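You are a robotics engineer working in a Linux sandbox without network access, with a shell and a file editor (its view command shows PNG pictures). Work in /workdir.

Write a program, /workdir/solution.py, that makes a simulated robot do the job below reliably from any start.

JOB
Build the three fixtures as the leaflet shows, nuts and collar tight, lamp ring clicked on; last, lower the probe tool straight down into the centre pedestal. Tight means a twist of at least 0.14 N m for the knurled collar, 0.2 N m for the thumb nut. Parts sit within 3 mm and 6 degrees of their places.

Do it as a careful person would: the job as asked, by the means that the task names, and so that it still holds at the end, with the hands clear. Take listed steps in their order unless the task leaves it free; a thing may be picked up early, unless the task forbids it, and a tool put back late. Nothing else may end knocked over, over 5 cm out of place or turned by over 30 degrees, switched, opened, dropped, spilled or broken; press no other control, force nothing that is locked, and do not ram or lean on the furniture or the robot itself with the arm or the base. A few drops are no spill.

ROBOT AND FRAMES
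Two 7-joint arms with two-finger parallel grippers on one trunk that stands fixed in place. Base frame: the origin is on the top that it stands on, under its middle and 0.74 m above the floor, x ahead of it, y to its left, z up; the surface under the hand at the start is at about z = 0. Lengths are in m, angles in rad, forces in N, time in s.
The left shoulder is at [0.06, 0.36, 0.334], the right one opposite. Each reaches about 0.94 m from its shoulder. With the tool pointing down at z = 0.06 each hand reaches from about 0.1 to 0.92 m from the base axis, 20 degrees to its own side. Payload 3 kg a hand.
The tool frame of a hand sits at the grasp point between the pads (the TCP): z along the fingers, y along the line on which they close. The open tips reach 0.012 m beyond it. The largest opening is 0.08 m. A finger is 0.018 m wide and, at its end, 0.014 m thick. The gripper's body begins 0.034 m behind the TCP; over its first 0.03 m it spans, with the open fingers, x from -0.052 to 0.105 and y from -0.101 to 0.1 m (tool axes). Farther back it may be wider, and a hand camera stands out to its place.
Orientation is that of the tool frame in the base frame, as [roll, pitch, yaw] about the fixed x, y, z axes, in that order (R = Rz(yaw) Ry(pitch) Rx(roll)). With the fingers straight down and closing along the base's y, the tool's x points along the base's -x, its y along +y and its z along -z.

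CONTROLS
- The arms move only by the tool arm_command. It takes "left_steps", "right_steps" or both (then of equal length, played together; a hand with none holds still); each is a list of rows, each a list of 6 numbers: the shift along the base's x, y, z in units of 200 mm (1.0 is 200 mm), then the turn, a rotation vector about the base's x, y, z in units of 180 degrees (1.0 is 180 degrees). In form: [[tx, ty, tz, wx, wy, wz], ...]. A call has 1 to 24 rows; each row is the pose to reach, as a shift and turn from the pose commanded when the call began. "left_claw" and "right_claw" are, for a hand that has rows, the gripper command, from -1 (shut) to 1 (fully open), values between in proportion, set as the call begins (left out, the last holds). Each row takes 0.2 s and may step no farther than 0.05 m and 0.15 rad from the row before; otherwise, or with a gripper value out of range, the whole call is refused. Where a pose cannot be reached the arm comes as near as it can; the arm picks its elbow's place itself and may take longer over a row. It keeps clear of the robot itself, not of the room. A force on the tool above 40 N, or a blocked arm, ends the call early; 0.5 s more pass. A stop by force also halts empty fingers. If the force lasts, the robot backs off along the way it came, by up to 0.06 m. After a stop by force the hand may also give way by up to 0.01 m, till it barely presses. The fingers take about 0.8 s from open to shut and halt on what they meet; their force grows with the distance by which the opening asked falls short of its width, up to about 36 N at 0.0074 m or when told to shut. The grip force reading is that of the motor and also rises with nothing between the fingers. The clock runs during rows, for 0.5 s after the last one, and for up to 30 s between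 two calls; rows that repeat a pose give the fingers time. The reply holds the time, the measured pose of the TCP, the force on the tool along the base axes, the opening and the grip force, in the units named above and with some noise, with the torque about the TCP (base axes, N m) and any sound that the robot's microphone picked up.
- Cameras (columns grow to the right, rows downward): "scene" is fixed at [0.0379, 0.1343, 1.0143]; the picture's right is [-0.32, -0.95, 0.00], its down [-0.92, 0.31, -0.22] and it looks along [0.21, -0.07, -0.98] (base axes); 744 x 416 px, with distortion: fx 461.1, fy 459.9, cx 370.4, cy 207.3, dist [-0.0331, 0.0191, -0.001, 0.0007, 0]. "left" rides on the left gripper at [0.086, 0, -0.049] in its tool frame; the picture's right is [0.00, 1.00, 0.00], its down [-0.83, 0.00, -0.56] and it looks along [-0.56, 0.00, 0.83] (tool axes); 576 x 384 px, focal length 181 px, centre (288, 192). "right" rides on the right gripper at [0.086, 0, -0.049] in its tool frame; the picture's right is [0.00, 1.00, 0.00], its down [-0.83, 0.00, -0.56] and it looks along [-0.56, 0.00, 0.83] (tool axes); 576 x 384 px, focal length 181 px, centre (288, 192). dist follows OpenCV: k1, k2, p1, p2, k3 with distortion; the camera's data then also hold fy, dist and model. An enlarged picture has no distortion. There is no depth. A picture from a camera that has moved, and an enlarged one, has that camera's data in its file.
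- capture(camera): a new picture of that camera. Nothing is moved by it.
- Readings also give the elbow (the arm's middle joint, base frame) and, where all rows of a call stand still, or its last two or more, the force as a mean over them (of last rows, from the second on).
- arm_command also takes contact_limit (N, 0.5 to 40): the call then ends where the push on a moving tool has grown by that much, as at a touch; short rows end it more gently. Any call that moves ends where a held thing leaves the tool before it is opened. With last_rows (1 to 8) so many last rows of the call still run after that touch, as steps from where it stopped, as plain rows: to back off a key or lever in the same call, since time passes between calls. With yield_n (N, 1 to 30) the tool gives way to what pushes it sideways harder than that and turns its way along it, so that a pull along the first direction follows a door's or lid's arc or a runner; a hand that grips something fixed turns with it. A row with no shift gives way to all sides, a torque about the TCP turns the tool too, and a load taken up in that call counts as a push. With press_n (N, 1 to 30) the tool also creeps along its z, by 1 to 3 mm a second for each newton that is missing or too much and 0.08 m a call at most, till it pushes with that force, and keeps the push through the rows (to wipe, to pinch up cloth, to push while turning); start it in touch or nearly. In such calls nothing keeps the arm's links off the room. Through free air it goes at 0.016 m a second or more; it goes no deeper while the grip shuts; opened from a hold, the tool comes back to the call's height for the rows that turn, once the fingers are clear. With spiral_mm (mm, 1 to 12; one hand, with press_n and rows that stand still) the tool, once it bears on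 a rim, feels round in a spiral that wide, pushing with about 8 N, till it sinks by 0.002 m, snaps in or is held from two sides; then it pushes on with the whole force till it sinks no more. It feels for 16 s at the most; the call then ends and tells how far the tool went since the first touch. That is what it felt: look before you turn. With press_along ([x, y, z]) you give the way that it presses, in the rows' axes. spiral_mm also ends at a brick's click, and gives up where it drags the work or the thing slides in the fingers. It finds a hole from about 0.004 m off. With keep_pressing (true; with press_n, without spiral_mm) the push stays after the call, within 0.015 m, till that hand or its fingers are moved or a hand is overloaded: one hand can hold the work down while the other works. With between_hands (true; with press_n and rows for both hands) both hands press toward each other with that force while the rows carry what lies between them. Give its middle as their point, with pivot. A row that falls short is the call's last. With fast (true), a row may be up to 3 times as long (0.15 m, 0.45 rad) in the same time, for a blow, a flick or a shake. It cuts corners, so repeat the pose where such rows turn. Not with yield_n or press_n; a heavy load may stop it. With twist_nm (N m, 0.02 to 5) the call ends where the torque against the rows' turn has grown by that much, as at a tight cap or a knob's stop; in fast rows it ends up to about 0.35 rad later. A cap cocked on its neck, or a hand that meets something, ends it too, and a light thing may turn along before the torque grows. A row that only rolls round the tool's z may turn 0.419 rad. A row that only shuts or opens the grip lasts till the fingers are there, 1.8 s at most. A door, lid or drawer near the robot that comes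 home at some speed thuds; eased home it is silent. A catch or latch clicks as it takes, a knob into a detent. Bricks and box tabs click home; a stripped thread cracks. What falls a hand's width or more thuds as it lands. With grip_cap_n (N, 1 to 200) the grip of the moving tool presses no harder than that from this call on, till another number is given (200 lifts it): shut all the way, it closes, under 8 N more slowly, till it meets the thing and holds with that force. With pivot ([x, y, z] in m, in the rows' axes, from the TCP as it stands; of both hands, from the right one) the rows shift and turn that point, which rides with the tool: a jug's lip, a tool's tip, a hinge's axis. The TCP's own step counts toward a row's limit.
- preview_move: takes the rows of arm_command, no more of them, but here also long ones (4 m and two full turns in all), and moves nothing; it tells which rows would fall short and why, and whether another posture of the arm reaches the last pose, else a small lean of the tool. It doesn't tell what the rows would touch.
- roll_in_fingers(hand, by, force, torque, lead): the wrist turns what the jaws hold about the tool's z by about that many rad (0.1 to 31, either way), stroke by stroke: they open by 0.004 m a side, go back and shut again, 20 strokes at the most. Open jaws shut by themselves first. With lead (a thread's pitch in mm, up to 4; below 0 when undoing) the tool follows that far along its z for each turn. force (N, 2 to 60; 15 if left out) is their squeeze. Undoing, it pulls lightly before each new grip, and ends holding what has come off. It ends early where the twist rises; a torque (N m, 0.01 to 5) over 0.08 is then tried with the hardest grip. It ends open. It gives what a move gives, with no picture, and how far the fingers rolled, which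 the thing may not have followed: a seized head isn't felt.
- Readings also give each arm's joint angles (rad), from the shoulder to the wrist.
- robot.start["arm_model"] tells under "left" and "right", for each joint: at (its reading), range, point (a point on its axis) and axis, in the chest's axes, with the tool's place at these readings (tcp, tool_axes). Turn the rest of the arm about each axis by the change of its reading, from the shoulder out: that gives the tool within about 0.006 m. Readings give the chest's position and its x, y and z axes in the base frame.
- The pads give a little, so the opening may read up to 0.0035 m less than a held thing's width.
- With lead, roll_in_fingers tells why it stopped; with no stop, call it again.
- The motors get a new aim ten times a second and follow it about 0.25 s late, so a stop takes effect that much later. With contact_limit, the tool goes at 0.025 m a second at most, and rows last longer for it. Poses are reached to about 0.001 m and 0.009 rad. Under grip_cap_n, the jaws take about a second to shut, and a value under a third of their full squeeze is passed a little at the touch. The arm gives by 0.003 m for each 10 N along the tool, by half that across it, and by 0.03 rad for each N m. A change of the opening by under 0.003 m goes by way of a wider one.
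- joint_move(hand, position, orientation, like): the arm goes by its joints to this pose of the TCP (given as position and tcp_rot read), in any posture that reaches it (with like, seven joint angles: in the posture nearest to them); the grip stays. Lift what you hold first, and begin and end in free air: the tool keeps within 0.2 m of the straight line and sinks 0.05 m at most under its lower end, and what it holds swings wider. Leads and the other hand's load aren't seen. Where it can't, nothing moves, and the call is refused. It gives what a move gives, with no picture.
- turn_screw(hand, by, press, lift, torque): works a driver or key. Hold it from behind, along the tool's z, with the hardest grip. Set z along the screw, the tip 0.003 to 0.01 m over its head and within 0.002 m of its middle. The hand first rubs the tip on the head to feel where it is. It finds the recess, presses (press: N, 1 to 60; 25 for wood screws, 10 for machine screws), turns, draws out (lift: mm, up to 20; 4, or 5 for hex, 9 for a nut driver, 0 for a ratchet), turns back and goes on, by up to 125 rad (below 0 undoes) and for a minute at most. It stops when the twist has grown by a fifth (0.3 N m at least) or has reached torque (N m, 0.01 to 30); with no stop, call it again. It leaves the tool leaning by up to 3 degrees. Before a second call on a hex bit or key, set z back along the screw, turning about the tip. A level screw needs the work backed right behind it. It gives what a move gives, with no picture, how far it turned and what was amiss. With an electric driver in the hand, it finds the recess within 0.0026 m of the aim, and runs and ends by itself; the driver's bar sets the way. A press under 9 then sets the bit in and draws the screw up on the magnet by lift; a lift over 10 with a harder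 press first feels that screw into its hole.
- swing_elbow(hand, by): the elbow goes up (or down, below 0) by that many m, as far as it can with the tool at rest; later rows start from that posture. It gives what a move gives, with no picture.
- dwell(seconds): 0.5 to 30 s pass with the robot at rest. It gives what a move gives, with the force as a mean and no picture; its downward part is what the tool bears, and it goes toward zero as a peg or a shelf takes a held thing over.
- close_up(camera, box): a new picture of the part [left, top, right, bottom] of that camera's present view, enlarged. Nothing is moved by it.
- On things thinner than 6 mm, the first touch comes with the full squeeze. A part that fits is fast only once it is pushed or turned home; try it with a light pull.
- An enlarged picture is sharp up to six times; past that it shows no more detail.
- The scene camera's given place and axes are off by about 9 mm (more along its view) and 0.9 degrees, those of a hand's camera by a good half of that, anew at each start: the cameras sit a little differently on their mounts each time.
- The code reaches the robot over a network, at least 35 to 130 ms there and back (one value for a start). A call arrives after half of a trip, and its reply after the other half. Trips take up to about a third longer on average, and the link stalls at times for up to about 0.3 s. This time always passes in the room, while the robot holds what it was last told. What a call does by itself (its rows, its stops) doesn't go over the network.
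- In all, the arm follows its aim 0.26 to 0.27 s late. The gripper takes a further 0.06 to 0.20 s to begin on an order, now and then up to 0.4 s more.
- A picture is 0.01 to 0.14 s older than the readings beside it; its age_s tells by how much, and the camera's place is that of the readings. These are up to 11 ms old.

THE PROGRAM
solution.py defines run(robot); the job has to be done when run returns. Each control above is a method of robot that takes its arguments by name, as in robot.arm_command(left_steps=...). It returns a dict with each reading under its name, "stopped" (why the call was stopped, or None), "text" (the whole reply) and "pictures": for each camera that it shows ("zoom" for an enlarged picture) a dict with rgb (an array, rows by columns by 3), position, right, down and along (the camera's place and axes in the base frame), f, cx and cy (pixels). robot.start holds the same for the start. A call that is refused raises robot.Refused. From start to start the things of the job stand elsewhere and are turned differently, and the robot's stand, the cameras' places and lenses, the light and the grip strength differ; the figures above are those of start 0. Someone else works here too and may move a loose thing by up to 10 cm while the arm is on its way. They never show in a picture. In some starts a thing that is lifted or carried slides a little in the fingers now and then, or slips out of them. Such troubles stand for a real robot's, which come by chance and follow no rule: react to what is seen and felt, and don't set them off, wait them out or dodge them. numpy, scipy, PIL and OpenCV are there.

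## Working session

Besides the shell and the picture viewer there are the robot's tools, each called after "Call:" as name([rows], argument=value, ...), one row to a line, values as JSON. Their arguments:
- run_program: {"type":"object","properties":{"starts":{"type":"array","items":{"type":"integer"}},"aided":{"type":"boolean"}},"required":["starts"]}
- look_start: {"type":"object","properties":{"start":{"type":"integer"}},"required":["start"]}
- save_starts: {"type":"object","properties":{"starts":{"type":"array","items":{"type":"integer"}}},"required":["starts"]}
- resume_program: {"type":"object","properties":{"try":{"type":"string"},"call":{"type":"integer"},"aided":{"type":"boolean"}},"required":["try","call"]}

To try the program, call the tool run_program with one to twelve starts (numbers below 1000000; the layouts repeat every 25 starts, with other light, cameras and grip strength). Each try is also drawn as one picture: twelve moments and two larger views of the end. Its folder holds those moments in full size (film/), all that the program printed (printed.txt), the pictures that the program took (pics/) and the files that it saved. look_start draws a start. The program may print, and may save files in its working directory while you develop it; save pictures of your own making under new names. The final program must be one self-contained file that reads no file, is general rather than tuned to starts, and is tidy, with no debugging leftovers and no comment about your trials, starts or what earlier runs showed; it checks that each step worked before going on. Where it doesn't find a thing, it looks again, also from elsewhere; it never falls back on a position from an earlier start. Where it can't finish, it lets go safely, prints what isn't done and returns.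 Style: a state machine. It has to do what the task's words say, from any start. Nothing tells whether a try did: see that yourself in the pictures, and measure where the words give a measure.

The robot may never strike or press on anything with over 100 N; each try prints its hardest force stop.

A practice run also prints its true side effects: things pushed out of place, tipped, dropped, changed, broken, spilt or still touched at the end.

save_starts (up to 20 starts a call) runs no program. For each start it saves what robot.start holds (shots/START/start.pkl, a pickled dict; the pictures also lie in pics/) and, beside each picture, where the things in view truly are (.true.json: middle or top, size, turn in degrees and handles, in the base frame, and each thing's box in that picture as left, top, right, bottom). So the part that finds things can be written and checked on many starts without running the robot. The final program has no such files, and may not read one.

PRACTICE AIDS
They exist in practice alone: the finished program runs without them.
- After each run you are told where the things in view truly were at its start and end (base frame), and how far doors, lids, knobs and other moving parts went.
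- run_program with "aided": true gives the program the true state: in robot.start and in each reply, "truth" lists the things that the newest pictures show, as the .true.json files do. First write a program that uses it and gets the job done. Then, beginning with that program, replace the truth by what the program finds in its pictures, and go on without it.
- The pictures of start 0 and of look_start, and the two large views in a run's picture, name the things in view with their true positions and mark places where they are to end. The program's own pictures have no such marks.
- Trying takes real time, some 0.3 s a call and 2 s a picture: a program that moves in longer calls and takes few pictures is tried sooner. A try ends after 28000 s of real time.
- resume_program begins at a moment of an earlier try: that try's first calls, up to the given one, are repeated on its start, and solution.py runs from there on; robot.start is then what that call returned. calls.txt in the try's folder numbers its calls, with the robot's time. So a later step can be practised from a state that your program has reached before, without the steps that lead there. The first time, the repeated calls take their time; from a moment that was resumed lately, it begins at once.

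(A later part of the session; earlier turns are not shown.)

```bash
cd /workdir && cat src/g_job.py
```

```text
# ---------------------------------------------------------------- the job

State = Enum("State", "SURVEY CALIBRATE MAP NEXT_STEP SEARCH INSPECT PLAN APPROACH DRAG GRASP CARRY TAKE RECOVER "
                      "ALIGN INSERT SCREW CLICK RELEASE CHECK GIVE_UP RETIRE DONE")

# Camera places (x, y to the arm's own side, z) and leans from which an arm overlooks its half of the table.
LOOKOUTS = (((0.31, 0.27, 0.36), 20 * DEG), ((0.42, 0.37, 0.38), 30 * DEG), ((0.33, 0.12, 0.36), 20 * DEG))
TILES = [(left, top, left + 192, top + 128) for left in (96, 288) for top in (0, 128)]
# The order in which things are looked for, and the side of the table that is tried first.
INVENTORY = ((PARTS_RACK, 0), (TOOL_RACK, 1), (NUTS[0], 0), (NUTS[1], 1), (BLUE_RING, 0), (LAMP_RING, 0), (HOUSING, 1),
             (PEDESTAL, 1), (NEST, 1), (ROTARY, 0), (STEEL, 0), (STAND, 0), (CELL, 0), (COLLAR, 0))
# Half the side of a patch of table that is searched at once, and the middles of the patches that cover the table.
PATCH = 0.13
PATCHES = [np.array([x, y, 0]) for x in (0.13, 0.38, 0.62) for y in (-0.48, -0.24, 0, 0.24, 0.48)]
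# The share of its edges that confirms a part in one close view, and in two; and the fewest edge points that count.
SURE, LIKELY, FEWEST = 0.76, 0.57, 80
# By how much a carry may bend to the side, to stay low.
BOWS = (0, 0.04, -0.04, 0.08, -0.08, 0.12, -0.12)
# How far the key turns in the core's slot before it takes the core along.
SLOT_PLAY = 6 * DEG
# How many setbacks, and how many plans in all, one step may take.
SETBACKS, ROUNDS = 12, 60


def on_table(point):
    return 0 < point[0] < 0.7 and abs(point[1]) < 0.62


class Job:
    """The state machine. Each state is the method of its name and returns the next state."""

    def __init__(self, robot):
        self.link = Link(robot)
        self.arms = [Arm(self.link, hand) for hand in HANDS]
        self.scene = Scene(self.arms)
        self.lookouts, self.tiles, self.overviews = iter(LOOKOUTS), {}, {}
        self.done, self.failures, self.rounds, self.fastened, self.problem = 0, 0, 0, False, ""
        self.chosen, self.held, self.unreachable, self.inspected, self.skew = None, None, [], False, 0.0
        self.patches, self.hints, self.leads, self.spots = [], [], [], []

    def run(self, state=State.SURVEY):
        while state is not State.DONE:
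            state = self.enter(state)

    def enter(self, state):
        return getattr(self, state.name.lower())()

    @property
    def step(self):
        return STEPS[self.done]

    @property
    def part(self):
        return self.step.part

    @property
    def arm(self):
        return self.chosen.arm

    def retry(self, problem, state):
        """Notes a setback and goes on in that state, unless there have been too many."""
        print(f"{self.part.name}: {problem}")
        self.failures, self.problem = self.failures + 1, problem
        return state if self.failures < SETBACKS else State.GIVE_UP

    def seek(self, centre=None):
        """Takes the part off the map and starts a search: round the centre with either arm, then all over the table."""
        known = self.scene.things.pop(self.part, None)
        self.hints, self.leads, self.spots = [self.scene.seat(self.step)] + ([known.pose] if known else []), [], []
        centre = (self.hints[-1].p if centre is None else centre) * [1, 1, 0]
        patches = sorted(PATCHES, key=lambda patch: np.linalg.norm(patch - centre))
        self.patches = [(centre, 0), (centre, 1)] + [(patch, rank) for rank in (0, 1) for patch in patches]
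        return State.SEARCH

    # ------------------------------------------------------------ moving and looking

    def travel(self, arm, *path, opening=None, rest=2):
        """Goes up, across and down to the first pose, ready for the others. Returns why it was stopped, or None."""
        load = (self.part, self.held) if self.held and arm is self.arm else None
        ways = [(True, BOWS), (True, [0]), (False, [0])] if load else [(False, [0]), (True, [0])]
        for number, (gentle, bows) in enumerate(ways * 2):
            if number == len(ways) and not self.sidestep(arm, load):
                break
            route = self.scene.route(arm, arm.aim, arm.joints, list(path), max(arm.opening, opening or 0), load, bows)
            if route is None:
                break
            goal = route.down[0], route.joints_over
            stopped = np.linalg.norm(route.up[-1].p - arm.aim.p) > 2 * MM and arm.move(*route.up, speed=0.12)
            stopped = stopped or (arm.glide(*goal, route.bow) if gentle else arm.swing(*goal))
            if not stopped and (len(path) == 1 or arm.can_follow(*route.down[1:], *path[1:])):
                return arm.move(*route.down[1:], opening=opening, rest=rest)
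            if stopped and stopped != NO_WAY:
                return stopped
        return NO_WAY

    def sidestep(self, arm, load):
        """Takes a hand that is close to the other arm a step away from it. Returns whether it did."""
        away, clear = unit((arm.aim.p - arm.other_arm) * [1, 1, 0]), self.scene.clearance(arm.opening, load)
        for rise, way in product((0.02, 0.06, 0.1), (0, 45, -45)) if arm.apart(arm.aim) < 0.1 else ():
            raised = arm.aim.shifted(UP * rise)
            steps = [raised, raised.shifted(turn(UP * way * DEG) @ away * 0.05)]
            if all(map(clear, steps)) and arm.can_follow(*steps):
                return not arm.move(*steps, speed=0.1)
        return False

    def park(self, arm):
        rest = hand_pose((0.36, 0.64 * arm.side, 0.28), 20 * DEG * arm.side)
        return self.travel(arm, rest, rest=0) if np.linalg.norm(arm.pose.p - rest.p) > 0.01 else None

    def make_way(self, arm):
        """Parks the other arm. Returns why that was stopped, or None."""
        return self.park(self.arms[arm is self.arms[0]])

    def overlook(self, arm, place, lean):
        """Pictures of the arm's half of the table from one of the lookouts."""
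        arm.move(arm.pose.shifted(UP * max(0.33 - arm.pose.p[2], 0)), arm.eye_at(np.multiply(place, (1, arm.side, 1)), 0, lean), rest=3)
        self.tiles[arm] = [arm.shoot(window) for window in TILES]

    def scan(self, arm, spot):
        """Views of the patch of table round the spot."""
        way, corners = spot - arm.base, np.array([(-1, -1, 0), (-1, 1, 0), (1, -1, 0), (1, 1, 0)]) * (PATCH + self.part.size) / 2
        far, clear = np.linalg.norm(way), self.scene.clearance(FULL_OPENING + 0.04)
        for radius in np.arange(np.clip(far, 0.22, max(far - 0.12, 0.36)), 0.2, -0.06):
            pose = arm.eye_at(arm.base + unit(way) * radius + UP * 0.3, arm.bearing(spot), 25 * DEG)
            if arm.apart(pose) > 0.03 and clear(pose) and not (self.make_way(arm) or self.travel(arm, pose, opening=FULL_OPENING, rest=3)):
                return self.masked([arm.view(arm.look(spot + middle + corners)) for middle in corners])
        return []

    def masked(self, views):
        return [masked(view, self.part, self.scene.others(self.part), self.scene.fittings) for view in views]

    def spot(self, kind, arm, zone=None):
        """Looks for a thing in the arm's newest overview and enters it in the scene."""
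        zone = np.array([(0.08, 0), (0.53, 0.52 * arm.side)]) if zone is None else zone
        finder = find_rack if kind in (PARTS_RACK, TOOL_RACK, STAND) else find_loose
        others = self.scene.others(kind, *{STAND: [STEEL], STEEL: [STAND]}.get(kind, ()))
        fit = finder(kind, [arm.view(shot) for shot in self.tiles[arm]], zone, others)
        if fit:
            self.scene[kind] = fit.pose
            for part, u, z in SLOTS.get(kind, ()):
                self.scene[part] = fit.pose * Pose((u * MM, 0, z * MM))
        return bool(fit)

    def sight(self, arm, *things, margin=6 * MM):
        """A close view of these things (kind, pose)."""
        points = np.vstack([pose.to_world(kind.skin[::5]) for kind, pose in things])
        return arm.view(arm.look(np.vstack([points + offset for offset in step_grid((margin, margin), (margin, margin), 0)])))

    def refine(self, kind, guess, views, shift, also=()):
        """The pose of a resting thing that may be so far from the guess."""
        views = [view.behind(self.scene.blockers(kind, guess.p) + list(also)) for view in views]
        swing = min(shift / kind.reach, 6 * DEG) if kind.period or guess.tilt > 30 * DEG else 0
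        steps = step_grid((shift, 0.75 * MM), (shift, 0.75 * MM), 0, 0, 0, swing and (swing, 1.5 * DEG))
        spread = [shift, shift, 0.15 * MM, 0.003, 0.003, swing]
        return search_shape(kind.shape, guess, views, steps, spread, pivot=guess.to_world(kind.middle), keep=2)

    def recognise(self, guesses, views, shift):
        """The best fit of the part near one of the guesses, of which the first is the likeliest."""
        fits = [self.refine(self.part, guess, views, shift) for guess in guesses]
        return max(fits, key=lambda fit: fit.evidence + 0.02 * fit.count * (fit is fits[0]))

    def slanted(self, guess, views):
        """The fit of the part if it lies on or against another thing."""
        start = Pose.level(guess.p, guess.yaw) if guess.tilt < 30 * DEG else guess
        return find_slanted(self.part, start.shifted(UP * 4 * MM), views, 7.5 * MM, 24 * DEG, 6)

    def in_hand(self, view):
        """The held part's fit."""
        guess, shape, frame = view.hand * self.held, self.part.shape, (view.hand.R, view.hand.p)
        spread = np.array([0.5 * MM, 0.25 * MM, 0.3 * MM, 0.004, 0.01, 0.004 * bool(self.part.period)])
        firm = fit_shape(shape, guess, [view], spread, 1.2 * MM, *frame)
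        steps = step_grid((4 * MM, MM), 0, (8 * MM, MM), 0, (12 * DEG, 3 * DEG), 0)
        slid = search_shape(shape, guess, [view], steps, spread * [2, 1, 10, 1, 6, 1], *frame)
        return slid if slid.support > firm.support + 0.25 else firm

    def in_both_views(self, guess, views):
        """The fit of a part that one hand holds up to the other."""
        hand = self.arm.pose
        steps = step_grid((6 * MM, 1.5 * MM), (1.5 * MM, 1.5 * MM), (6 * MM, 1.5 * MM), 0, (16 * DEG, 4 * DEG), 0)
        return search_shape(self.part.shape, guess, views, steps, [2 * MM, MM, 2 * MM, 0.02, 0.06, 0.02], hand.R, hand.p)

    def holding(self):
        return self.chosen.grip.fits(self.arm.opening)

    # ------------------------------------------------------------ getting to know the table

    def place_leaflet(self):
        self.scene[LEAFLET] = find_leaflet([arm.view(shot) for arm, shot in self.overviews.items()], self.scene[BASE_PLATE]).pose

    def survey(self):
        """Looks over the table from the next lookout, to find the base plate and the leaflet."""
        lookout = next(self.lookouts, None)
        if lookout is None:
            self.problem = "the base plate was not made out"
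            return State.GIVE_UP
        for arm in self.arms:
            self.overlook(arm, *lookout)
            self.overviews[arm] = arm.shoot()
            arm.shots.append(self.overviews[arm])
        plate = find_plate([arm.view(shot) for arm, shot in self.overviews.items()])
        if plate is None:
            return State.SURVEY
        self.scene[BASE_PLATE] = plate
        self.place_leaflet()
        return State.CALIBRATE

    def calibrate(self):
        plates = []
        for arm in self.arms:
            self.make_way(arm)
            plate, shots = self.scene[BASE_PLATE], []
            row = plate.R[:, 0] * np.sign(plate.R[1, 0]) * arm.side
            for along, roll in ((0.12, 50), (0, 50), (0, -50), (0, -150), (-0.12, -60)):
                point = plate.p + along * row + UP * 0.115
                pose = hand_pose(point, arm.bearing(point) + roll * DEG * arm.side)
                arm.move(*([] if shots else [pose.shifted(UP * 0.06)]), pose, rest=3)
                shots.append(arm.shoot((156, 62, 420, 238)))
            arm.shots += shots
            arm.match_readings()
            result = calibrate([arm.view(shot) for shot in shots], plate)
            arm.move(arm.pose.shifted(UP * 0.08))
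            if result is None:
                return State.SURVEY
            arm.mount, self.scene[BASE_PLATE] = result
            plates.append(result[1])
        self.scene[BASE_PLATE] = Pose.level((plates[0].p + plates[1].p) / 2, plates[0].yaw + wrap(plates[1].yaw - plates[0].yaw) / 2)
        return State.MAP

    def map(self):
        self.place_leaflet()
        for kind, side in INVENTORY:
            if not self.spot(kind, self.arms[side]) and kind is not STAND:
                self.spot(kind, self.arms[1 - side])
        return State.NEXT_STEP

    # ------------------------------------------------------------ fetching a part

    def next_step(self):
        if self.done == len(STEPS):
            return State.RETIRE
        self.failures, self.rounds, self.unreachable, self.inspected = 0, 0, [], False
        self.fastened = not self.step.thread
        if self.part not in self.scene.things:
            return self.seek()
        return State.INSPECT if self.part is STEEL else State.PLAN

    def search(self):
        """Follows up the next lead, or scans the next patch of table for new ones."""
        part = self.part
        if self.leads:
            self.scene[part] = self.leads.pop(0)
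            return State.INSPECT
        if not self.patches:
            self.problem = "it was not found"
            return State.GIVE_UP
        spot, rank = self.patches.pop(0)
        views, rated = self.scan(sorted(self.arms, key=lambda arm: np.linalg.norm(spot - arm.base))[rank], spot), []
        for fit in filter(None, self.sightings(views, spot)) if views else ():
            if fit.support > LIKELY - 0.02 and fit.count > FEWEST:
                rated.append((-merit(part, fit, views), fit.pose))
                if rated[-1][0] < -SURE - 0.5:
                    break
        for pose in easiest(rated):
            middle = pose.to_world(part.middle)
            if len(self.leads) < 4 and all(np.linalg.norm(lead.to_world(part.middle) - middle) > 0.012 for lead in self.leads):
                self.leads.append(pose)
        return State.SEARCH

    def sightings(self, views, spot):
        """Fits of the part in the views of the patch round the spot: where it was, standing, lying, and as a mere shape."""
        part, others = self.part, self.scene.others(*[STAND] * (self.part is STEEL))
        yield from (self.refine(part, hint, views, 3 * MM) for hint in self.hints if np.abs(hint.p - spot)[:2].max() < 1.3 * PATCH)
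        zone = spot[:2] + [[-PATCH], [PATCH]]
        yield find_loose(part, views, zone, others)
        yield from propped_fits(part, candidates(part, views, zone, 14 * MM), views, others)
        for rest in part.rests[1:]:
            yield from propped_fits(part, easiest(chain(*(lying_candidates(part, rest, view) for view in views))), views, others)
        for point in strange_spots(part, views, spot, 1.3 * PATCH)[:2]:
< truncated lines 279-287 >
...m, pose in self.scene.viewpoints(part):
            if len(views) == 2 or views and unit((pose * CAMERA).p - middle) @ unit(views[0].camera.p - middle) > np.cos(35 * DEG):
                continue
            if not (self.make_way(arm) or self.travel(arm, pose, opening=0.04 + CLEARANCE)):
                frame = step_grid((1, 1), (1, 1), 0) @ (pose * CAMERA).R.T * (part.reach + 14 * MM)
                views.append(arm.view(arm.look(middle + frame)))
        fit = self.measure(guess, self.masked(views)) if views else None
        if fit and fit.support > (LIKELY if len(views) == 2 else SURE - 0.06) and fit.count > FEWEST:
            self.scene[part], self.patches, self.inspected = fit.pose, [], True
            return State.PLAN
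        if not self.patches:
            return self.retry("it is not where it was", self.seek())
        del self.scene.things[part]
        return State.SEARCH

    def measure(self, guess, views):
        """The best fit of the part near the guess. The less orderly it lies, the better the views have to confirm that."""
        part = self.part
        fit = self.recognise(lookalikes(part, guess), views, 6 * MM)
        views = [view.behind(self.scene.blockers(part, guess.p)) for view in views]
        for finder in (lambda: self.slanted(fit.pose, views), lambda: self.tumbled(guess, views) if fit.support < SURE else fit):
            free = finder()
            if merit(part, free, views) > merit(part, fit, views) + 0.08 and part.lowest(free.pose) > -2 * MM:
                fit = free
        return fit

    def tumbled(self, guess, views):
        middle = guess.to_world(self.part.middle)
        return find_tumbled(self.part, np.r_[middle[:2], max(middle[2], 16 * MM)], views)

    def feasible(self, plan):
        """Whether the arm has a way to the part and on to its goal."""
        arm, opening = plan.arm, plan.grip.width + CLEARANCE
        pick = self.scene[self.part] * plan.grip.pose
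        if any(arm is other and np.linalg.norm(turn_of(pose.R.T @ pick.R)) < 4 * DEG and np.linalg.norm(pose.p - pick.p) < 8 * MM
               for other, pose in self.unreachable):
            return False
        way = self.scene.route(arm, arm.aim, arm.joints, self.descent(plan), opening)
        return bool(way and (plan.purpose is Purpose.DRAG or self.scene.route(
            arm, pick, way.joints_at_end, self.delivery(plan, plan.grip.pose), opening, (self.part, plan.grip.pose.inv()))))

    def descent(self, plan):
        """The hand's last poses on its way to the part."""
        pick = self.scene[self.part] * plan.grip.pose
        return [pick * HOVER, pick] + [plan.goal * plan.grip.pose] * (plan.purpose is Purpose.DRAG)

    def delivery(self, plan, grip):
        """The hand's last poses on the part's way to its goal."""
        lift = {Purpose.SEAT: self.step.depth + 16 * MM, Purpose.FETCH: 14 * MM, Purpose.PASS: 0}[plan.purpose]
        return [(plan.goal * grip).shifted(UP * lift), plan.goal * grip]

    def seated(self, pose, above=0.0):
        """Whether a part at this pose is in its seat, or no more than so far above it. Tools may lean in their holes."""
        error = self.scene.seat(self.step).inv() * pose
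        swing = abs(wrap(error.yaw, self.part.period)) if self.part.period else 0
        play = 2 if self.part in TOOLS else 1
        return (np.linalg.norm(error.p[:2]) < 2.3 * MM * play and -2.3 * MM < error.p[2] < 2.3 * MM + above
                and swing < 4.5 * DEG and error.tilt < 4.5 * DEG * play)

    def plan(self):
        if self.fastened and self.seated(self.scene[self.part]):
            self.done += 1
            return State.NEXT_STEP
        self.rounds += 1
        self.chosen = next(filter(self.feasible, Planner(self.scene, self.step).plans()), None)
        if self.chosen and self.rounds <= ROUNDS:
            return State.APPROACH
        self.unreachable, self.failures = [], self.failures + 2
        return self.retry("there is no way to grip it", State.INSPECT)

    def approach(self):
        """Brings the hand over the part and takes a close look at it."""
        guess, grip = self.scene[self.part], self.chosen.grip
        stopped = self.make_way(self.arm) or self.travel(self.arm, *self.descent(self.chosen), opening=grip.width + CLEARANCE)
        if stopped:
            self.unreachable.append((self.arm, guess * grip.pose))
            return State.PLAN if stopped == NO_WAY else self.retry(f"the arm did not get there ({stopped})", State.PLAN)
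        fit = self.recognise(spins(self.part, guess), [self.sight(self.arm, (self.part, guess))], 6 * MM)
        if fit.support < (LIKELY - 0.08 if self.inspected else SURE):
            return State.INSPECT if fit.support > 0.3 or self.inspected else self.retry("it is not where it was", self.seek())
        self.scene[self.part] = fit.pose
        if np.linalg.norm(turn_of(fit.pose.R @ guess.R.T)) > 10 * DEG:
            return State.PLAN
        if self.chosen.purpose is Purpose.DRAG:
            return State.DRAG
        if self.scene.effort(self.arm, fit.pose, grip, self.scene.obstacles(self.part, near=fit.pose.p)) == np.inf:
            return State.PLAN
        return State.GRASP

    def drag(self):
        """Slides the part along under the fingertips. It lags behind them, so it is then looked for anew."""
        arm, pose = self.arm, self.scene[self.part]
        start, shift = pose * self.chosen.grip.pose, (self.chosen.goal.p - pose.p) * [1, 1, 0]
        arm.settle(start.shifted(UP * 4 * MM), start.R[:, 2])
        arm.touch(start.shifted(-UP * 6 * MM), 3)
        stopped = arm.move(*[arm.aim] * 5, arm.aim.shifted(shift), speed=0.03, press_n=5, press_along=[0, 0, -1], contact_limit=14)
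        arm.move(arm.aim.shifted(UP * 8 * MM), arm.aim.shifted(UP * 8 * MM) * HOVER, speed=0.08, rest=2)
        self.unreachable.append((arm, start))
        state = self.seek(pose.p + shift / 2)
        return self.retry("it could not be slid", state) if stopped else state

    def close_on(self, arm, hand, grip):
        """Takes the part with the hand at this pose. Returns what went wrong, or None."""
        part, back = self.part, hand.R[:, 2]
        clear = (grip.pose.to_local(part.skin)[:, 2].max() + TIP + 3 * MM)
        arm.settle(hand.shifted(back * clear), back)
        if arm.touch(hand, 6) and np.linalg.norm(arm.pose.p - hand.p) > 2.2 * MM:
            return "the fingers met something on their way to it"
        arm.set_opening(0)
        return None if grip.fits(arm.opening) else "the fingers did not close on it"

    def back_off(self, arm, grip, by=HOVER):
        arm.set_opening(max(grip.width + CLEARANCE, arm.opening))
        arm.move(arm.pose * by, speed=0.08, rest=2)

    def grasp(self):
        arm, grip, pose = self.arm, self.chosen.grip, self.scene[self.part]
        problem = self.close_on(arm, pose * grip.pose, grip)
        if problem:
            self.back_off(arm, grip)
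            self.unreachable.append((arm, pose * grip.pose))
            return self.retry(problem, State.INSPECT)
        self.held = grip.pose.inv().shifted(arm.pose.to_local((pose * grip.pose).p) * [1, 0, 1])
        if self.step.thread and self.seated(pose, self.step.thread):
            return State.SCREW if self.step.twist else State.CLICK
        return State.CARRY

    def carry(self):
        path = self.delivery(self.chosen, self.held.inv())
        if self.travel(self.arm, *path) or not self.holding():
            return State.RECOVER
        if self.chosen.purpose is Purpose.FETCH:
            self.arm.touch(path[-1].shifted(-UP * MM), 3)
        return {Purpose.SEAT: State.ALIGN, Purpose.FETCH: State.RELEASE, Purpose.PASS: State.TAKE}[self.chosen.purpose]

    def take(self):
        """The other hand takes the part by its top, and the first lets go."""
        part, giver, sequel = self.part, self.arm, self.chosen.sequel
        taker, grip, guess = sequel.arm, sequel.grip, self.arm.pose * self.held
        if self.travel(taker, guess * grip.pose * STAND_OFF, guess * grip.pose, opening=grip.width + CLEARANCE):
            self.park(taker)
            return State.RECOVER
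        views = [self.sight(arm, (part, guess), margin=10 * MM) for arm in self.arms]
        views = [view.behind(other.blockers) for view, other in zip(views, views[::-1])]
        pose = self.in_both_views(guess, views).pose
        problem = self.close_on(taker, pose * grip.pose, grip) if self.holding() else "it is gone"
        loser = taker if problem else giver
        if not problem:
            self.held = grip.pose.inv().shifted(taker.pose.to_local((pose * grip.pose).p) * [1, 0, 1])
        self.back_off(loser, grip if problem else self.chosen.grip, STAND_OFF)
        self.chosen = self.chosen if problem else sequel
        self.park(loser)
        return State.RECOVER if problem or not self.holding() else State.CARRY

    def recover(self):
        """After a carry that went wrong: takes the part back, or looks for it if it has left the fingers."""
        arm, origin = self.arm, self.scene[self.part]
        if self.holding():
            self.unreachable.append((arm, origin * self.chosen.grip.pose))
            self.chosen = self.chosen._replace(goal=origin, purpose=Purpose.FETCH)
            return self.retry("the way was blocked", State.CARRY)
        centre, self.held = (arm.pose * self.held).p, None
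        arm.move(arm.pose * HOVER, speed=0.1)
        return self.retry("it slipped out of the fingers", self.seek(centre))

    # ------------------------------------------------------------ putting it in

    def align(self):
        """Measures the held part and its host in one picture."""
        step, arm, goal = self.step, self.arm, self.chosen.goal
        host = self.scene[step.host]
        on_plate = step.host is BASE_PLATE
        view = self.sight(arm, (self.part, arm.pose * self.held), (self.part, goal) if on_plate else (step.host, host))
        held = self.in_hand(view)
        self.held = view.hand.inv() * held.pose
        if not on_plate:
            fit = self.refine(step.host, host, [view], 2 * MM if step.host is CORE else MM, [(held.pose, self.part.shape)])
            if fit.support > LIKELY:
                self.scene[step.host] = fit.pose
        skew = wrap(self.scene[step.host].yaw - self.scene[BASE_PLATE].yaw, np.pi)
        self.skew = skew if step.host is CORE and abs(skew) > 2.5 * DEG else 0.0
        self.chosen = self.chosen._replace(goal=Pose(self.scene.seat(step).p, goal.R))
        return State.INSERT

    def height(self):
        """How far the held part is above its goal."""
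        return (self.arm.pose * self.held).p[2] - self.chosen.goal.p[2]

    def insert(self):
        step, arm = self.step, self.arm
        seated, allowed = self.chosen.goal * Pose.level((0, 0, 0), self.skew) * self.held.inv(), step.thread + 2.2 * MM
        arm.settle(seated.shifted(UP * (step.depth + 1.5 * MM)))
        self.link.heard = ""
        arm.touch(seated.shifted(-UP * 6 * MM), 7)
        before = np.inf
        while self.holding() and allowed < self.height() < before - 1.5 * MM:
            before = self.height()
            arm.move(arm.aim, rest=2, press_n=10, press_along=[0, 0, -1], spiral_mm=min(2 + self.failures, 4))
        if not self.holding():
            return State.RECOVER
        if self.height() > allowed + (0 if step.thread else np.clip(step.depth - 5 * MM, 0, 4 * MM)):
            arm.move(self.delivery(self.chosen, self.held.inv())[0], speed=0.04, rest=2)
            return self.retry("it did not go in", State.ALIGN)
        if self.skew:
            turns = (-self.skew - np.sign(self.skew) * SLOT_PLAY, -self.skew)
            arm.move(*(arm.aim.shifted(UP * MM).turned(UP * angle, np.zeros(3)) for angle in turns), rest=2)
        return State.SCREW if step.twist else State.CLICK if step.click else State.RELEASE

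    def screw(self):
        """Starts the thread under a light push, then turns the part down, setting the fingers back after every few strokes."""
        arm, seated, twist = self.arm, self.chosen.goal * self.held.inv(), self.step.twist
        stroke = min(arm.roll(arm.aim) + (45 * arm.side + 145) * DEG, 145 * DEG)
        arm.move(arm.aim.turned(-UP * stroke, np.zeros(3)), press_n=4, press_along=[0, 0, -1], twist_nm=twist)
        arm.set_opening(self.chosen.grip.width + CLEARANCE)
        for _ in range(14):
            arm.move(Pose.level(seated.p + UP * MM, arm.pose.yaw), speed=0.03, rest=1)
            reply = self.link.call("roll_in_fingers", hand=arm.hand, by=10, force=20, torque=twist * 1.5, lead=1.0)
            arm.aim = arm.pose
            if reply["stopped"] or "stopped:" in reply["text"]:
                break
        self.fastened = "rose to the torque" in reply["text"]
        return State.RELEASE

    def click(self):
        """Presses the part home until it is heard to snap on, or holds against a light pull."""
        arm = self.arm
        if "snap" not in self.link.heard:
            arm.move(arm.aim, rest=10, press_n=self.step.click, press_along=[0, 0, -1])
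            arm.move(arm.aim, rest=4, press_n=1, press_along=[0, 0, -1])
        if "snap" not in self.link.heard and not arm.touch(arm.aim.shifted(UP * 5 * MM), 4):
            arm.move(self.delivery(self.chosen, self.held.inv())[0], speed=0.04, rest=2)
            return self.retry("it did not click on", State.ALIGN)
        self.fastened = True
        return State.RELEASE

    def release(self):
        goal = self.chosen.goal
        self.scene[self.part] = Pose(np.r_[(self.arm.pose * self.held).p[:2], goal.p[2]], goal.R)
        self.held, self.inspected = None, False
        self.back_off(self.arm, self.chosen.grip)
        return State.CHECK

    def check(self):
        """Looks at the part where it was left."""
        guess = self.scene[self.part]
        fit = self.refine(self.part, guess, [self.sight(self.arm, (self.part, guess))], 3 * MM)
        if fit.support < SURE or self.chosen.purpose is Purpose.SEAT and not self.seated(fit.pose):
            return State.INSPECT
        self.scene[self.part] = fit.pose
        return State.PLAN

    # ------------------------------------------------------------ ending

    def give_up(self):
        """Puts back what the hand holds, and tells what is left to do."""
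        if self.held and self.holding():
            place = self.scene[self.part] * self.held.inv()
            self.travel(self.arm, place.shifted(UP * 14 * MM))
            self.arm.touch(self.arm.aim.shifted(-UP * (self.arm.aim * self.held).p[2]), 3)
            self.arm.set_opening(self.chosen.grip.width + CLEARANCE)
        self.held = None
        print(f"Stopped at the {self.part.name}: {self.problem}.")
        print("Not done:", ", ".join(step.part.name for step in STEPS[self.done:]))
        return State.RETIRE

    def retire(self):
        for arm in self.arms:
            self.park(arm)
        return State.DONE


def run(robot):
    Job(robot).run()
```

```bash
cd /workdir && cat src/f_plan.py
```

```text
# ---------------------------------------------------------------- the steps of the leaflet

CLEARANCE = 8 * MM


class Grip(namedtuple("Grip", "pose width")):
    """The hand's pose in a part's frame, and the width that the jaws meet there."""

    def fits(self, opening):
        return -4.5 * MM < opening - self.width < 1.5 * MM


def closing_ways(widths):
    """The hand's yaws at which the jaws fit round a part of these widths, each with the width that they meet."""
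    ways = [(way * DEG, widths[way // 90 % len(widths)] * MM) for way in range(0, 360, 15 if len(widths) == 1 else 90)]
    return [(way, width) for way, width in ways if width + CLEARANCE < FULL_OPENING]


def tip_drop(lean):
    """How far the lowest edge of a leaning finger is below the TCP."""
    cos, sin = np.cos(lean), abs(np.sin(lean))
    return max(TIP * cos + 6 * MM * sin, 9 * MM * (cos + sin))


# Where the jaws can meet a part (its own frame): the point between them, the line on which they close,
# the width there, and how far to the side of that point the pads may be.
Pinch = namedtuple("Pinch", "point across width aside")


class Step:
    """How one part goes onto its host. Places and widths are in mm.

    seat: where the part's foot ends, and entry: the height at which it first meets anything (host's frame).
    tips: where the fingertips hold the part (its own frame); they may also be a way along u.
    widths: how wide it is there, across v and across u; a round part has one.
    waist: the height at which the other hand holds it to pass it over, and its widths there if they differ.
    brim: the places (u, v) at which that hand can also hold its foot, from above and below.
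    thread: how far a screwed part is screwed down, and twist: the torque that it is to hold.
    click: the push that snaps a part on.
    """

    def __init__(self, part, host, seat, entry, tips, widths, waist, along=0, brim=(), thread=0, twist=0.0, click=0.0):
        self.part, self.host, self.thread, self.twist, self.click = part, host, thread * MM, twist, click
        self.seat, self.depth = Pose(np.array(seat) * MM), (entry - seat[2]) * MM
        self.tips = [np.add(tips, (u, 0, 0)) * MM for u in sorted({0, -along, along})]
        self.ways = closing_ways(widths)
        self.waist = [Pinch(np.array([u, 0, waist[0]]) * MM, turn(UP * way)[:, 1], width, 0)
                      for u in {-along, along} for way, width in closing_ways(waist[1:] or widths)]
        self.waist += [Pinch(np.r_[place, waist[0]] * MM, UP * way, 2 * waist[0] * MM, 0) for place in brim for way in (1, -1)]
        rise = min(max(prism.high for prism in bodies(part.shape) if prism.low < tips[2] * MM) - (tips[2] + 2.5) * MM, 7 * MM)
        self.neck = [Pinch(place + UP * rise, turn(UP * way)[:, 1], width, 0) for place in self.tips for way, width in self.ways]
        self.ends = [Pinch(part.middle, UP * way, part.height, aside * MM) for way in (1, -1) for aside in (0, -5, 5)
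                     if part.size < 15 * MM]

    def grips(self, lean=0.0):
        """Hand poses in the part's frame that hold it from its top."""
        return [Grip(hand_pose(tips + UP * tip_drop(lean), way, lean), width) for tips in self.tips for way, width in self.ways]

    def grips_from_above(self, pose, pinches, lean):
        """Hand poses in the part's frame that make these pinches on it as it lies at this pose.

        A flat part that leans on something can also be taken by its edges with the jaws level.
        """
        part, grips = self.part, []
        floor, flat = part.lowest(pose) + 1.2 * MM, part.period and part.height < part.size
        for pinch in pinches:
            across, point = pose.R @ pinch.across, pose.to_world(pinch.point)
            slant = abs(across[2])
            if slant > (0.6 if part.period or abs(pose.R[2, 2]) > 0.5 or pinch.across[2] else 0.14):
                continue
            for line in [across] + [unit(across * [1, 1, 0])] * bool(flat and 0.1 < slant < 0.45):
                along, needed = unit(np.cross(line, UP)), (slant - abs(line[2])) * pinch.width / 2
                depth = min(needed + 7 * MM, point[2] - floor - abs(line[2]) * (pinch.width / 2 + 18 * MM))
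                if depth > needed:
                    hand = Pose(point, np.c_[along, line, np.cross(along, line)]) * hand_pose((pinch.aside, 0, tip_drop(lean) - depth), 0, lean)
                    grips.append(Grip(pose.inv() * hand, pinch.width))
        return grips


STEPS = [
    Step(ROTARY, BASE_PLATE, (-118.2, 0, 12), 37, (0, 0, 2.5), (52, 92), (6,), along=28),
    Step(PEDESTAL, BASE_PLATE, (0, 11, 12), 22, (0, -11, 18), (27.2, 27.2), (2.5, 79.8, 60.8), brim=product((-25, 25), (-31, 0, 31))),
    Step(NEST, BASE_PLATE, (122, 0, 11.7), 38, (0, 0, 2.5), (51.8, 103.6), (6,), along=34),
    Step(NUTS[0], BASE_PLATE, (-86.2, 0, 24), 37, (0, 0, 8), (24.4,), (12,), thread=6, twist=0.2),
    Step(NUTS[1], BASE_PLATE, (158.7, 0, 24.4), 38, (0, 0, 10.5), (24.4,), (12,), thread=6, twist=0.2),
    Step(CHROME, ROTARY, (-14, 0, 4.2), 12, (0, 0, 20), (19.8,), (6,)),
    Step(STEEL, ROTARY, (-14, 0, 12), 40, (0, 0, 1.2), (37.8, 43.6), (2.5,)),
    Step(CORE, CHROME, (0, 0, 13), 36, (0, 0, 24.5), (17.6,), (6, 13.6)),
    Step(BLUE_RING, CHROME, (0, 0, 12.9), 44, (0, 0, 2.2), (29.8,), (4.5,)),
    Step(CONTACT, PEDESTAL, (0, -11, 10), 39.7, (0, 0, 31), (10.6,), (10,)),
    Step(CELL, PEDESTAL, (0, 25.3, 6.3), 15, (0, 0, 15.5), (14.1,), (0,)),
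    Step(BARREL, PEDESTAL, (0, -11, 19.7), 50.5, (0, 0, 44), (17,), (22,)),
    Step(COLLAR, BARREL, (0, 0, 14.3), 62, (0, 0, 6), (27.2,), (6.5,), thread=4, twist=0.14),
    Step(LAMP_RING, BARREL, (0, 0, 55), 62, (0, 0, 2.2), (22.6,), (5,), thread=2, click=20),
    Step(HOUSING, NEST, (-16, 0, 8.6), 12.6, (0, 0, 5.5), (39.8, 61.6), (7,)),
    Step(KEY, CORE, (0, 0, 10.4), 30.8, (0, 0, 47), (21.4, 99), (24, 16.7, 16.7)),
    Step(STYLUS, HOUSING, (16, 5, 1.8), 14.4, (0, 0, 55), (20.7, 99), (33.5, 14.2, 14.2)),
    Step(PROBE, LAMP_RING, (0, 0, -24.6), 10, (0, 0, 52), (19.8, 99), (31.5, 12.7, 12.7)),
]


# ---------------------------------------------------------------- planning

HOVER = Pose(UP * 45 * MM)
STAND_OFF = Pose(UP * 70 * MM)
MAST = [box(85, 35, 10, 0, 80), rod(35, 80, 400, u=-20)]
# Where the hands can meet, the lowest places first, and how far their wrists then lean away from the robot.
MEETINGS = [tuple(Pose((x, y, z), turn([0, pitch * DEG, 0])) for z in heights
                  for x, y, pitch in ((0.42, -0.04, 0), (0.4, 0, -20), (0.23, 0, 30), (0.35, 0, 10)))
            for heights in ((0.07, 0.1, 0.13), (0.16, 0.19), (0.24, 0.33))]
Purpose = Enum("Purpose", "SEAT FETCH PASS DRAG")
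Plan = namedtuple("Plan", "arm grip goal purpose sequel", defaults=[None])
LEANS = np.array([-25, -15, 0, 15, 25, 35, 40, 45, 50, 55]) * DEG
Route = namedtuple("Route", "up down bow joints_over joints_at_end")


def room(hand, opening, points):
    """The gap between the hand and the nearest of the points, or the table; 20 mm at the most."""
    shape, up, most = gripper(opening), hand.R[2], 0.02
    u, v, half_u, half_v, corner, middle, half_height = np.transpose([prism.measures for prism in shape])
    lows = hand.p[2] + up @ [u, v, middle] - np.abs(up) @ [half_u + corner, half_v + corner, half_height]
    local = hand.to_local(points[points[:, 2] > lows.min() - 0.2 * MM])
    x, y, z = np.abs(local[:, 0]), np.abs(local[:, 1]), local[:, 2]
    at_fingers = (x < 0.011 + most) & (y < opening / 2 + 0.026 + most) & (z > -TIP - most)
    at_body = (x < 0.125) & (y < 0.125) & (z > 0.034 - most)
    tips = hand.p[2] - tip_drop(np.arctan2(up[0], up[2])) - abs(up[1]) * (opening / 2 + 0.014)
    return min(distance(shape, local[at_fingers | at_body]).min(initial=most), lows[:-2].min(), most if tips > -3 * MM else tips)


def part_room(kind, pose, points):
    """The gap between a part and the nearest of the points; 30 mm at the most."""
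    return distance(kind.shape, pose.to_local(nearby(points, pose.to_world(kind.middle), kind.reach + 0.03))).min(initial=0.03)


def same_hold(kind, a, b):
    """Whether two grips differ only by a turn after which the part looks the same."""
    return np.allclose(a.pose.p, b.pose.p) and (not kind.period or abs(wrap(a.pose.yaw - b.pose.yaw, kind.period)) < DEG)


def hands_fit(giver, taker):
    """Whether one hand can close on a part that the other holds, and the other then let go."""
    for moving, still in ((taker, giver), (giver, taker)):
        points = still.pose.to_world(skin(gripper(still.width - MM)))
        for back, opening in ((0, 0), (0, CLEARANCE), (0.01, CLEARANCE), (0.025, CLEARANCE)):
            if distance(gripper(moving.width + opening), (moving.pose * Pose(UP * back)).to_local(points)).min() < 0.2 * MM:
                return False
    return True


class Scene:
    """Where the things were last seen, and the ways between them."""

    def __init__(self, arms):
        self.arms, self.things = arms, {}
        self.fittings = [rod(100, 0, 160, *arm.base[:2] / MM) for arm in arms] + MAST
        self.columns = skin(self.fittings, 8 * MM)

    def __getitem__(self, kind):
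        return self.things[kind].pose

    def __setitem__(self, kind, pose):
        self.things[kind] = Thing(kind, pose)

    def others(self, *kinds):
        return [thing for kind, thing in self.things.items() if kind not in kinds]

    def obstacles(self, *kinds, near=None):
        """Points on the arms' bases and on all things but these."""
        points = np.vstack([self.columns] + [thing.points for thing in self.others(*kinds)])
        return points if near is None else nearby(points, near, 0.21)

    def blockers(self, kind, point):
        """The things that may hide a part of this one."""
        return [(thing.pose, thing.kind.shape) for thing in self.others(kind, LEAFLET)
                if np.linalg.norm(thing.pose.p - point) < thing.kind.size + kind.reach + 0.06]

    def over_plate(self, point):
        return distance(BASE_PLATE.shape[:1], self[BASE_PLATE].to_local(point * [1, 1, 0] + UP * 6 * MM)) < 0

    def let_down(self, kind, pose):
        """Where a thing at this pose comes to lie, on the table or on the base plate."""
        middle = pose.to_world(kind.middle)
        return kind.at_rest(pose).shifted(np.r_[middle[:2], BASE_PLATE.face * self.over_plate(middle)])

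    def seat(self, step):
        return Pose.level((self[step.host] * step.seat).p, self[BASE_PLATE].yaw)

    def clearance(self, opening, load=None):
        """A test of whether a hand pose is well clear of all things. load: a kind and its pose in the hand."""
        points = self.obstacles(*load[:1] if load else ())

        def clear(hand):
            close = nearby(points, hand.to_world(UP * 0.1), 0.24)
            if load and min(part_room(load[0], hand * load[1], close), load[0].lowest(hand * load[1])) < 12 * MM:
                return False
            return room(hand.shifted(-UP * 0.012), opening, close) > 3 * MM

        return clear

    def route(self, arm, start, joints, path, opening, load=None, bows=(0,)):
        """The lowest clear way from the start to the path: up, across by the joints, then down.

        bows: by how much the way across may bend to the side.
        """
        side = np.cross(UP, path[0].p - start.p)
        bows = [unit(side + 1e-9) * bow for bow in bows if abs(bow) <= np.linalg.norm(side) / 2]
        clear, points = self.clearance(opening, load), self.obstacles(*load[:1] if load else ())

        def ascent(pose, height):
            """Back along the fingers first, then straight up."""
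            backed = pose * Pose(UP * min(max(height - pose.p[2], 0) / max(pose.R[2, 2], 0.5), 0.05))
            return [backed, backed.shifted(UP * max(height - backed.p[2], 0))]

        for height in np.arange(min(start.p[2], path[0].p[2]), 0.4, 0.012):
            up, down = ascent(start, height), ascent(path[0], height)[::-1] + path[:1]
            if min(room(pose, opening, nearby(points, pose.p, 0.3)) for pose in (down[0], down[2])) < 0:
                return None
            if not (clear(up[1]) and clear(down[0])):
                continue
            first, arrival = arm.chain.follow(joints, arm.trace([start] + up)), arm.posture(down + path[1:])
            if first is not None and arrival:
                count = int(np.abs(arrival[0] - first) @ [40, 40, 30, 30, 15, 15, 7]) + 2
                shares = np.linspace(0, 1, count)[1:-1]
                for bow in bows:
                    hands = (arm.en_route(first, arrival[0], share, bow) for k in (2, 0, 3, 1) for share in shares[k::4])
                    if all(clear(hand) and arm.apart(hand) > min(arm.apart(start), 0) - 0.02 and (not bow.any() or arm.slack(hand) > 0)
                           for hand in hands):
                        return Route(up, down, bow, *arrival)
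        return None

    @staticmethod
    def effort(arm, pose, grip, points):
        """How awkward it is for the arm to take this grip on a part at this pose."""
        hand = pose * grip.pose
        slack = min(arm.slack(hand), arm.slack(hand * HOVER))
        if slack < 0 or hand.tilt > 60 * DEG:
            return np.inf
        gap = np.inf
        for back in (0, 0.015, 0.04):
            gap = min(gap, room(hand * Pose(UP * back), grip.width + CLEARANCE, points))
            if gap < 2 * MM:
                return np.inf
        return ((max(14 * MM - gap, 0) / (4 * MM)) ** 2 + (max(30 * MM - slack, 0) / (12 * MM)) ** 2
                + (arm.roll(hand) / 1.5) ** 2 + (np.linalg.norm(hand.p - arm.base) / 0.4) ** 2 + abs(grip.pose.p[0]) / 0.012)

    def viewpoints(self, kind):
        """Arms and hand poses from which to look closely at a thing, the easiest and least obstructed first."""
        spot, rated = Pose(self[kind].to_world(kind.middle)), []
        points, blockers = self.obstacles(near=spot.p), self.blockers(kind, spot.p)
        marks = self.things[kind].points[::len(kind.skin) // 30]
        for arm, way, lean, back in product(self.arms, range(0, 360, 30), (0, 20, 40), (0.06, 0.1)):
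            grip = Grip(hand_pose((0, 0, 0), way * DEG, lean * DEG) * Pose(UP * (back + kind.reach / 2)), 0.04)
            effort, eye = self.effort(arm, spot, grip, points), (spot * grip.pose * CAMERA).p
            if effort < np.inf:
                unseen = sum(hidden(marks, eye, pose, shape, 0).mean() for pose, shape in blockers)
                rated.append((effort + 10 * unseen + 100 * back, (arm, spot * grip.pose)))
        return easiest(rated)


class Planner:
    """The ways to get a step's part from where it lies toward its seat."""

    def __init__(self, scene, step):
        self.scene, self.step, self.kind = scene, step, step.part
        self.pose, self.seat = scene[step.part], scene.seat(step)
        self.places = {arm: self.rated(arm, self.seat, step.grips()) for arm in scene.arms}
        self.meetings = {}

    def plans(self):
        yield from self.assemblies(self.pose)
        rest, picks = self.kind.at_rest(self.pose), easiest(self.picks(self.pose))
        stands = list(islice(self.free_spots(Pose()), 30)) if picks and self.kind not in TOOLS else []
        yield from self.fetches([(arm, grip) for arm, grip in picks if grip.pose.tilt < 60 * DEG], stands)
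        if picks and rest.tilt > DEG:
            yield from self.passes(stands)
            yield from self.fetches(picks, list(islice(self.free_spots(rest), 20)))
        yield from self.drags()

    def rated(self, arm, pose, grips):
        """Those of the grips that the arm can take on the part at this pose, each with its effort."""
        points = self.scene.obstacles(self.kind, near=pose.p)
        rated = [(self.scene.effort(arm, pose, grip, points), grip) for grip in grips]
        return [(effort, grip) for effort, grip in rated if effort < np.inf]

    def picks(self, pose, passable=False):
        """Rated pairs of an arm and a grip, upright or leaning, that take the part at this pose."""
        step, kind = self.step, self.kind
        for lean in LEANS:
            if passable:
                grips = [grip for grip in step.grips_from_above(pose, step.waist, lean) if grip.pose.tilt > 85 * DEG]
            else:
                grips = step.grips_from_above(pose, step.waist + step.neck + step.ends, lean) if pose.tilt > 5 * DEG else []
                grips += step.grips(lean)
            for arm in self.scene.arms:
                for effort, grip in self.rated(arm, pose, grips):
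                    if room(grip.pose.shifted(UP), grip.width + CLEARANCE, kind.skin + UP) > MM:
                        yield effort + ((pose * grip.pose).tilt / (20 * DEG)) ** 2, (arm, grip)

    def seating(self, arm, grip, yaw):
        """The effort and the plan by which the arm seats the part that it holds, its hand turning from this yaw; or None."""
        ends = [(effort + 0.2 * abs(wrap((self.seat * end.pose).yaw - yaw)), end.pose)
                for effort, end in self.places[arm] if same_hold(self.kind, end, grip)]
        effort, end = min(ends, key=lambda rated: rated[0], default=(0, None))
        return end and (effort, Plan(arm, grip, self.seat * end * grip.pose.inv(), Purpose.SEAT))

    def assemblies(self, pose):
        """Ways to take the part from this pose straight to its seat, the easiest first."""
        plans = []
        for arm in self.scene.arms:
            for effort, grip in self.rated(arm, pose, self.step.grips()) if self.places[arm] else ():
                seating = self.seating(arm, grip, (pose * grip.pose).yaw)
                plans += [(effort + seating[0], seating[1])] if seating else []
        return easiest(plans)

    def free_spots(self, rest):
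        """Places on the table from which the part, lying in this way, can go on; the nearest first."""
        scene, kind, upright = self.scene, self.kind, rest.tilt < DEG
        spots = step_grid((0.15, 0.025), (0.475, 0.025), 0) + [0.29, 0, 0]
        spots = spots[cKDTree(scene.obstacles(kind)[:, :2]).query(spots[:, :2])[0] > min(kind.reach, 0.03) + 0.022]
        yaws = np.array([0, 2, -2, 4, 1, -1, 3, -3]) * np.pi / 4
        if upright:
            yaws = scene[BASE_PLATE].yaw + yaws[:4 if kind.period else 1]
        for spot in spots[np.argsort(np.linalg.norm(spots - self.pose.p, axis=1))]:
            for goal in (Pose.level(spot, yaw) * rest for yaw in yaws):
                if (min(np.linalg.norm(spot - arm.base) for arm in scene.arms) > 0.335
                        and part_room(kind, goal, scene.obstacles(kind, near=spot)) > 18 * MM
                        and (self.assemblies(goal) if upright else any(
                            effort < 14 and any(self.hand_overs(arm, grip, MEETINGS)) for effort, (arm, grip) in self.picks(goal, True)))):
                    yield goal

    def set_down(self, arm, grip, spots):
        """A plan to put the held part on the first of the spots that suits the grip, or None."""
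        for spot in spots:
            turns = [0.0]
            if not self.kind.period and spot.tilt < DEG:
                turns = self.pose.yaw - spot.yaw + arm.bearing(spot.p) - arm.bearing(self.pose.p) + np.array([0, 1, -1, 2]) * np.pi / 2
            for goal in (spot * Pose.level((0, 0, 0), yaw) for yaw in turns):
                if any(effort < 14 for effort, _ in self.rated(arm, goal.shifted(UP * 4 * MM), [grip])):
                    return Plan(arm, grip, goal, Purpose.FETCH)
        return None

    def fetches(self, picks, spots):
        """Ways to lift an awkward part to a free spot."""
        return filter(None, (self.set_down(arm, grip, spots) for arm, grip in picks))

    def meeting(self, holds, places):
        """The part's pose at the first of the places where both arms reach their grips, or None. holds: (arm, grip) twice."""
        (giver, given), (taker, taken) = holds
        half = np.arccos(np.clip(given.pose.R[:, 2] @ taken.pose.R[:, 2], -1, 1)) / 2
        slant, wanted = turn([-taker.side * half, 0, 0]), turn([-giver.side * half, 0, 0])[:, 2]
        stances = [Pose((0, 0, 0), slant @ turn(UP * roll * DEG)) * taken.pose.inv() for roll in range(0, 360, 30)]
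        stances = easiest((-wanted @ (pose * given.pose).R[:, 2], pose) for pose in stances if wanted @ (pose * given.pose).R[:, 2] > 0.9)
        clear = {arm: self.scene.clearance(grip.width + CLEARANCE, (self.kind, grip.pose.inv())) for arm, grip in holds}
        for pose in (place * stance for place in places for stance in stances):
            paths = {arm: [pose * grip.pose * STAND_OFF, pose * grip.pose] for arm, grip in holds}
            hands = [(arm, hand) for arm, path in paths.items() for hand in path[::-1]]
            if (all(arm.slack(hand) > 0 for arm, hand in hands) and all(clear[arm](hand) for arm, hand in hands)
                    and all(arm.posture(path) for arm, path in paths.items())):
                return pose
        return None

    def hand_overs(self, giver, given, levels):
        """The other arm's grips on the top of the part that this arm holds, each with the part's pose as they meet."""
        taker = self.scene.arms[giver is self.scene.arms[0]]
        for level, taken in product(levels, self.step.grips()):
            if self.kind.period or not 0.14 < abs(taken.pose.R[:, 1] @ given.pose.R[:, 1]) < 0.99:
                relation = given.pose.inv() * taken.pose
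                key = giver, level, taken.width, *np.round(np.r_[relation.p / (2 * MM), relation.R.flat / np.array(0.1)])
                if key not in self.meetings:
                    pose = hands_fit(given, taken) and self.meeting(((giver, given), (taker, taken)), level)
                    self.meetings[key] = pose and pose * given.pose
                if self.meetings[key] and (self.kind not in TOOLS or self.seating(taker, taken, 0)):
                    yield taker, taken, self.meetings[key] * given.pose.inv()

    def passes(self, stands):
        """Ways to pick up a toppled part and pass it to the other hand, which takes it by its top; the lowest first."""
        for level, (giver, given) in product(MEETINGS, easiest(self.picks(self.pose, passable=True))):
            for taker, taken, meeting in self.hand_overs(giver, given, [level]):
                seating = self.kind is not CORE and self.seating(taker, taken, (meeting * taken.pose).yaw)
                sequel = seating[1] if seating else self.set_down(taker, taken, stands)
                if sequel:
                    yield Plan(giver, given, meeting, Purpose.PASS, sequel)

    def presses(self):
        """Arms and poses of the shut hand with the edge of its fingertips on the part, the easiest first."""
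        kind, thing, rated = self.kind, self.scene.things[self.kind], []
        middle, points = thing.pose.to_world(kind.middle), self.scene.obstacles(kind, near=thing.pose.p)
        column = UP * np.arange(kind.reach, -kind.reach, -0.5 * MM)[:, None]
        for offset in step_grid((0.018, 0.006), (0.018, 0.006), 0):
            depth = distance(kind.shape, thing.pose.to_local(middle + offset + column))
            if depth.min() > -2 * MM:
                continue
            spot = middle + offset + column[np.argmax(depth < 0)]
            for arm in self.scene.arms:
                for yaw, lean in product(arm.bearing(spot) + np.arange(-180, 180, 30) * DEG, LEANS):
                    hand = hand_pose(spot, yaw, lean) * Pose((-7.5 * MM * np.sign(lean), 0, 11 * MM))
                    rated.append((np.linalg.norm(offset) + spot[2] + 0.004 * (abs(arm.roll(hand)) + abs(lean))
                                  + 0.05 * np.linalg.norm(spot - arm.base), (arm, hand)))
        return ((arm, hand) for arm, hand in easiest(rated) if arm.slack(hand) > 0 and room(hand.shifted(UP * 3 * MM), 0, thing.points) > 0
                and room(hand.shifted(-UP * 3 * MM), 0, points) > 2 * MM)

    def drags(self):
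        """Ways to slide a part that cannot be gripped to a place where it can."""
        scene, pose, kind = self.scene, self.pose, self.kind
        presses, points = list(islice(self.presses(), 80)), scene.obstacles(kind, near=pose.p)
        others = np.vstack([thing.points for thing in scene.others(kind)])
        tree = cKDTree(others[others[:, 2] > kind.lowest(pose) + 2 * MM])

        def crowding(offset):
            return np.count_nonzero(tree.query(scene.things[kind].points + offset, distance_upper_bound=6 * MM)[0] < np.inf)

        for length in np.arange(0.04, 0.17, 0.02) if presses else ():
            for way in sorted(range(-180, 180, 20), key=abs):
                shift = turn(UP * (presses[0][0].bearing(pose.p) + way * DEG))[:, 0] * length
                lane, goal = np.linspace(0, 1, 9)[1:, None] * shift, pose.shifted(shift)
                if crowding(shift) or max(map(crowding, lane)) > crowding(0):
                    continue
                if any(effort < 14 for effort, _ in self.picks(scene.let_down(kind, goal))):
                    for arm, hand in presses:
                        if all(arm.slack(hand.shifted(offset)) > 0 and room(hand.shifted(offset - UP * 3 * MM), 0, points) > 2 * MM
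                               for offset in lane):
                            yield Plan(arm, Grip(pose.inv() * hand, -CLEARANCE), goal, Purpose.DRAG)
                            break
```

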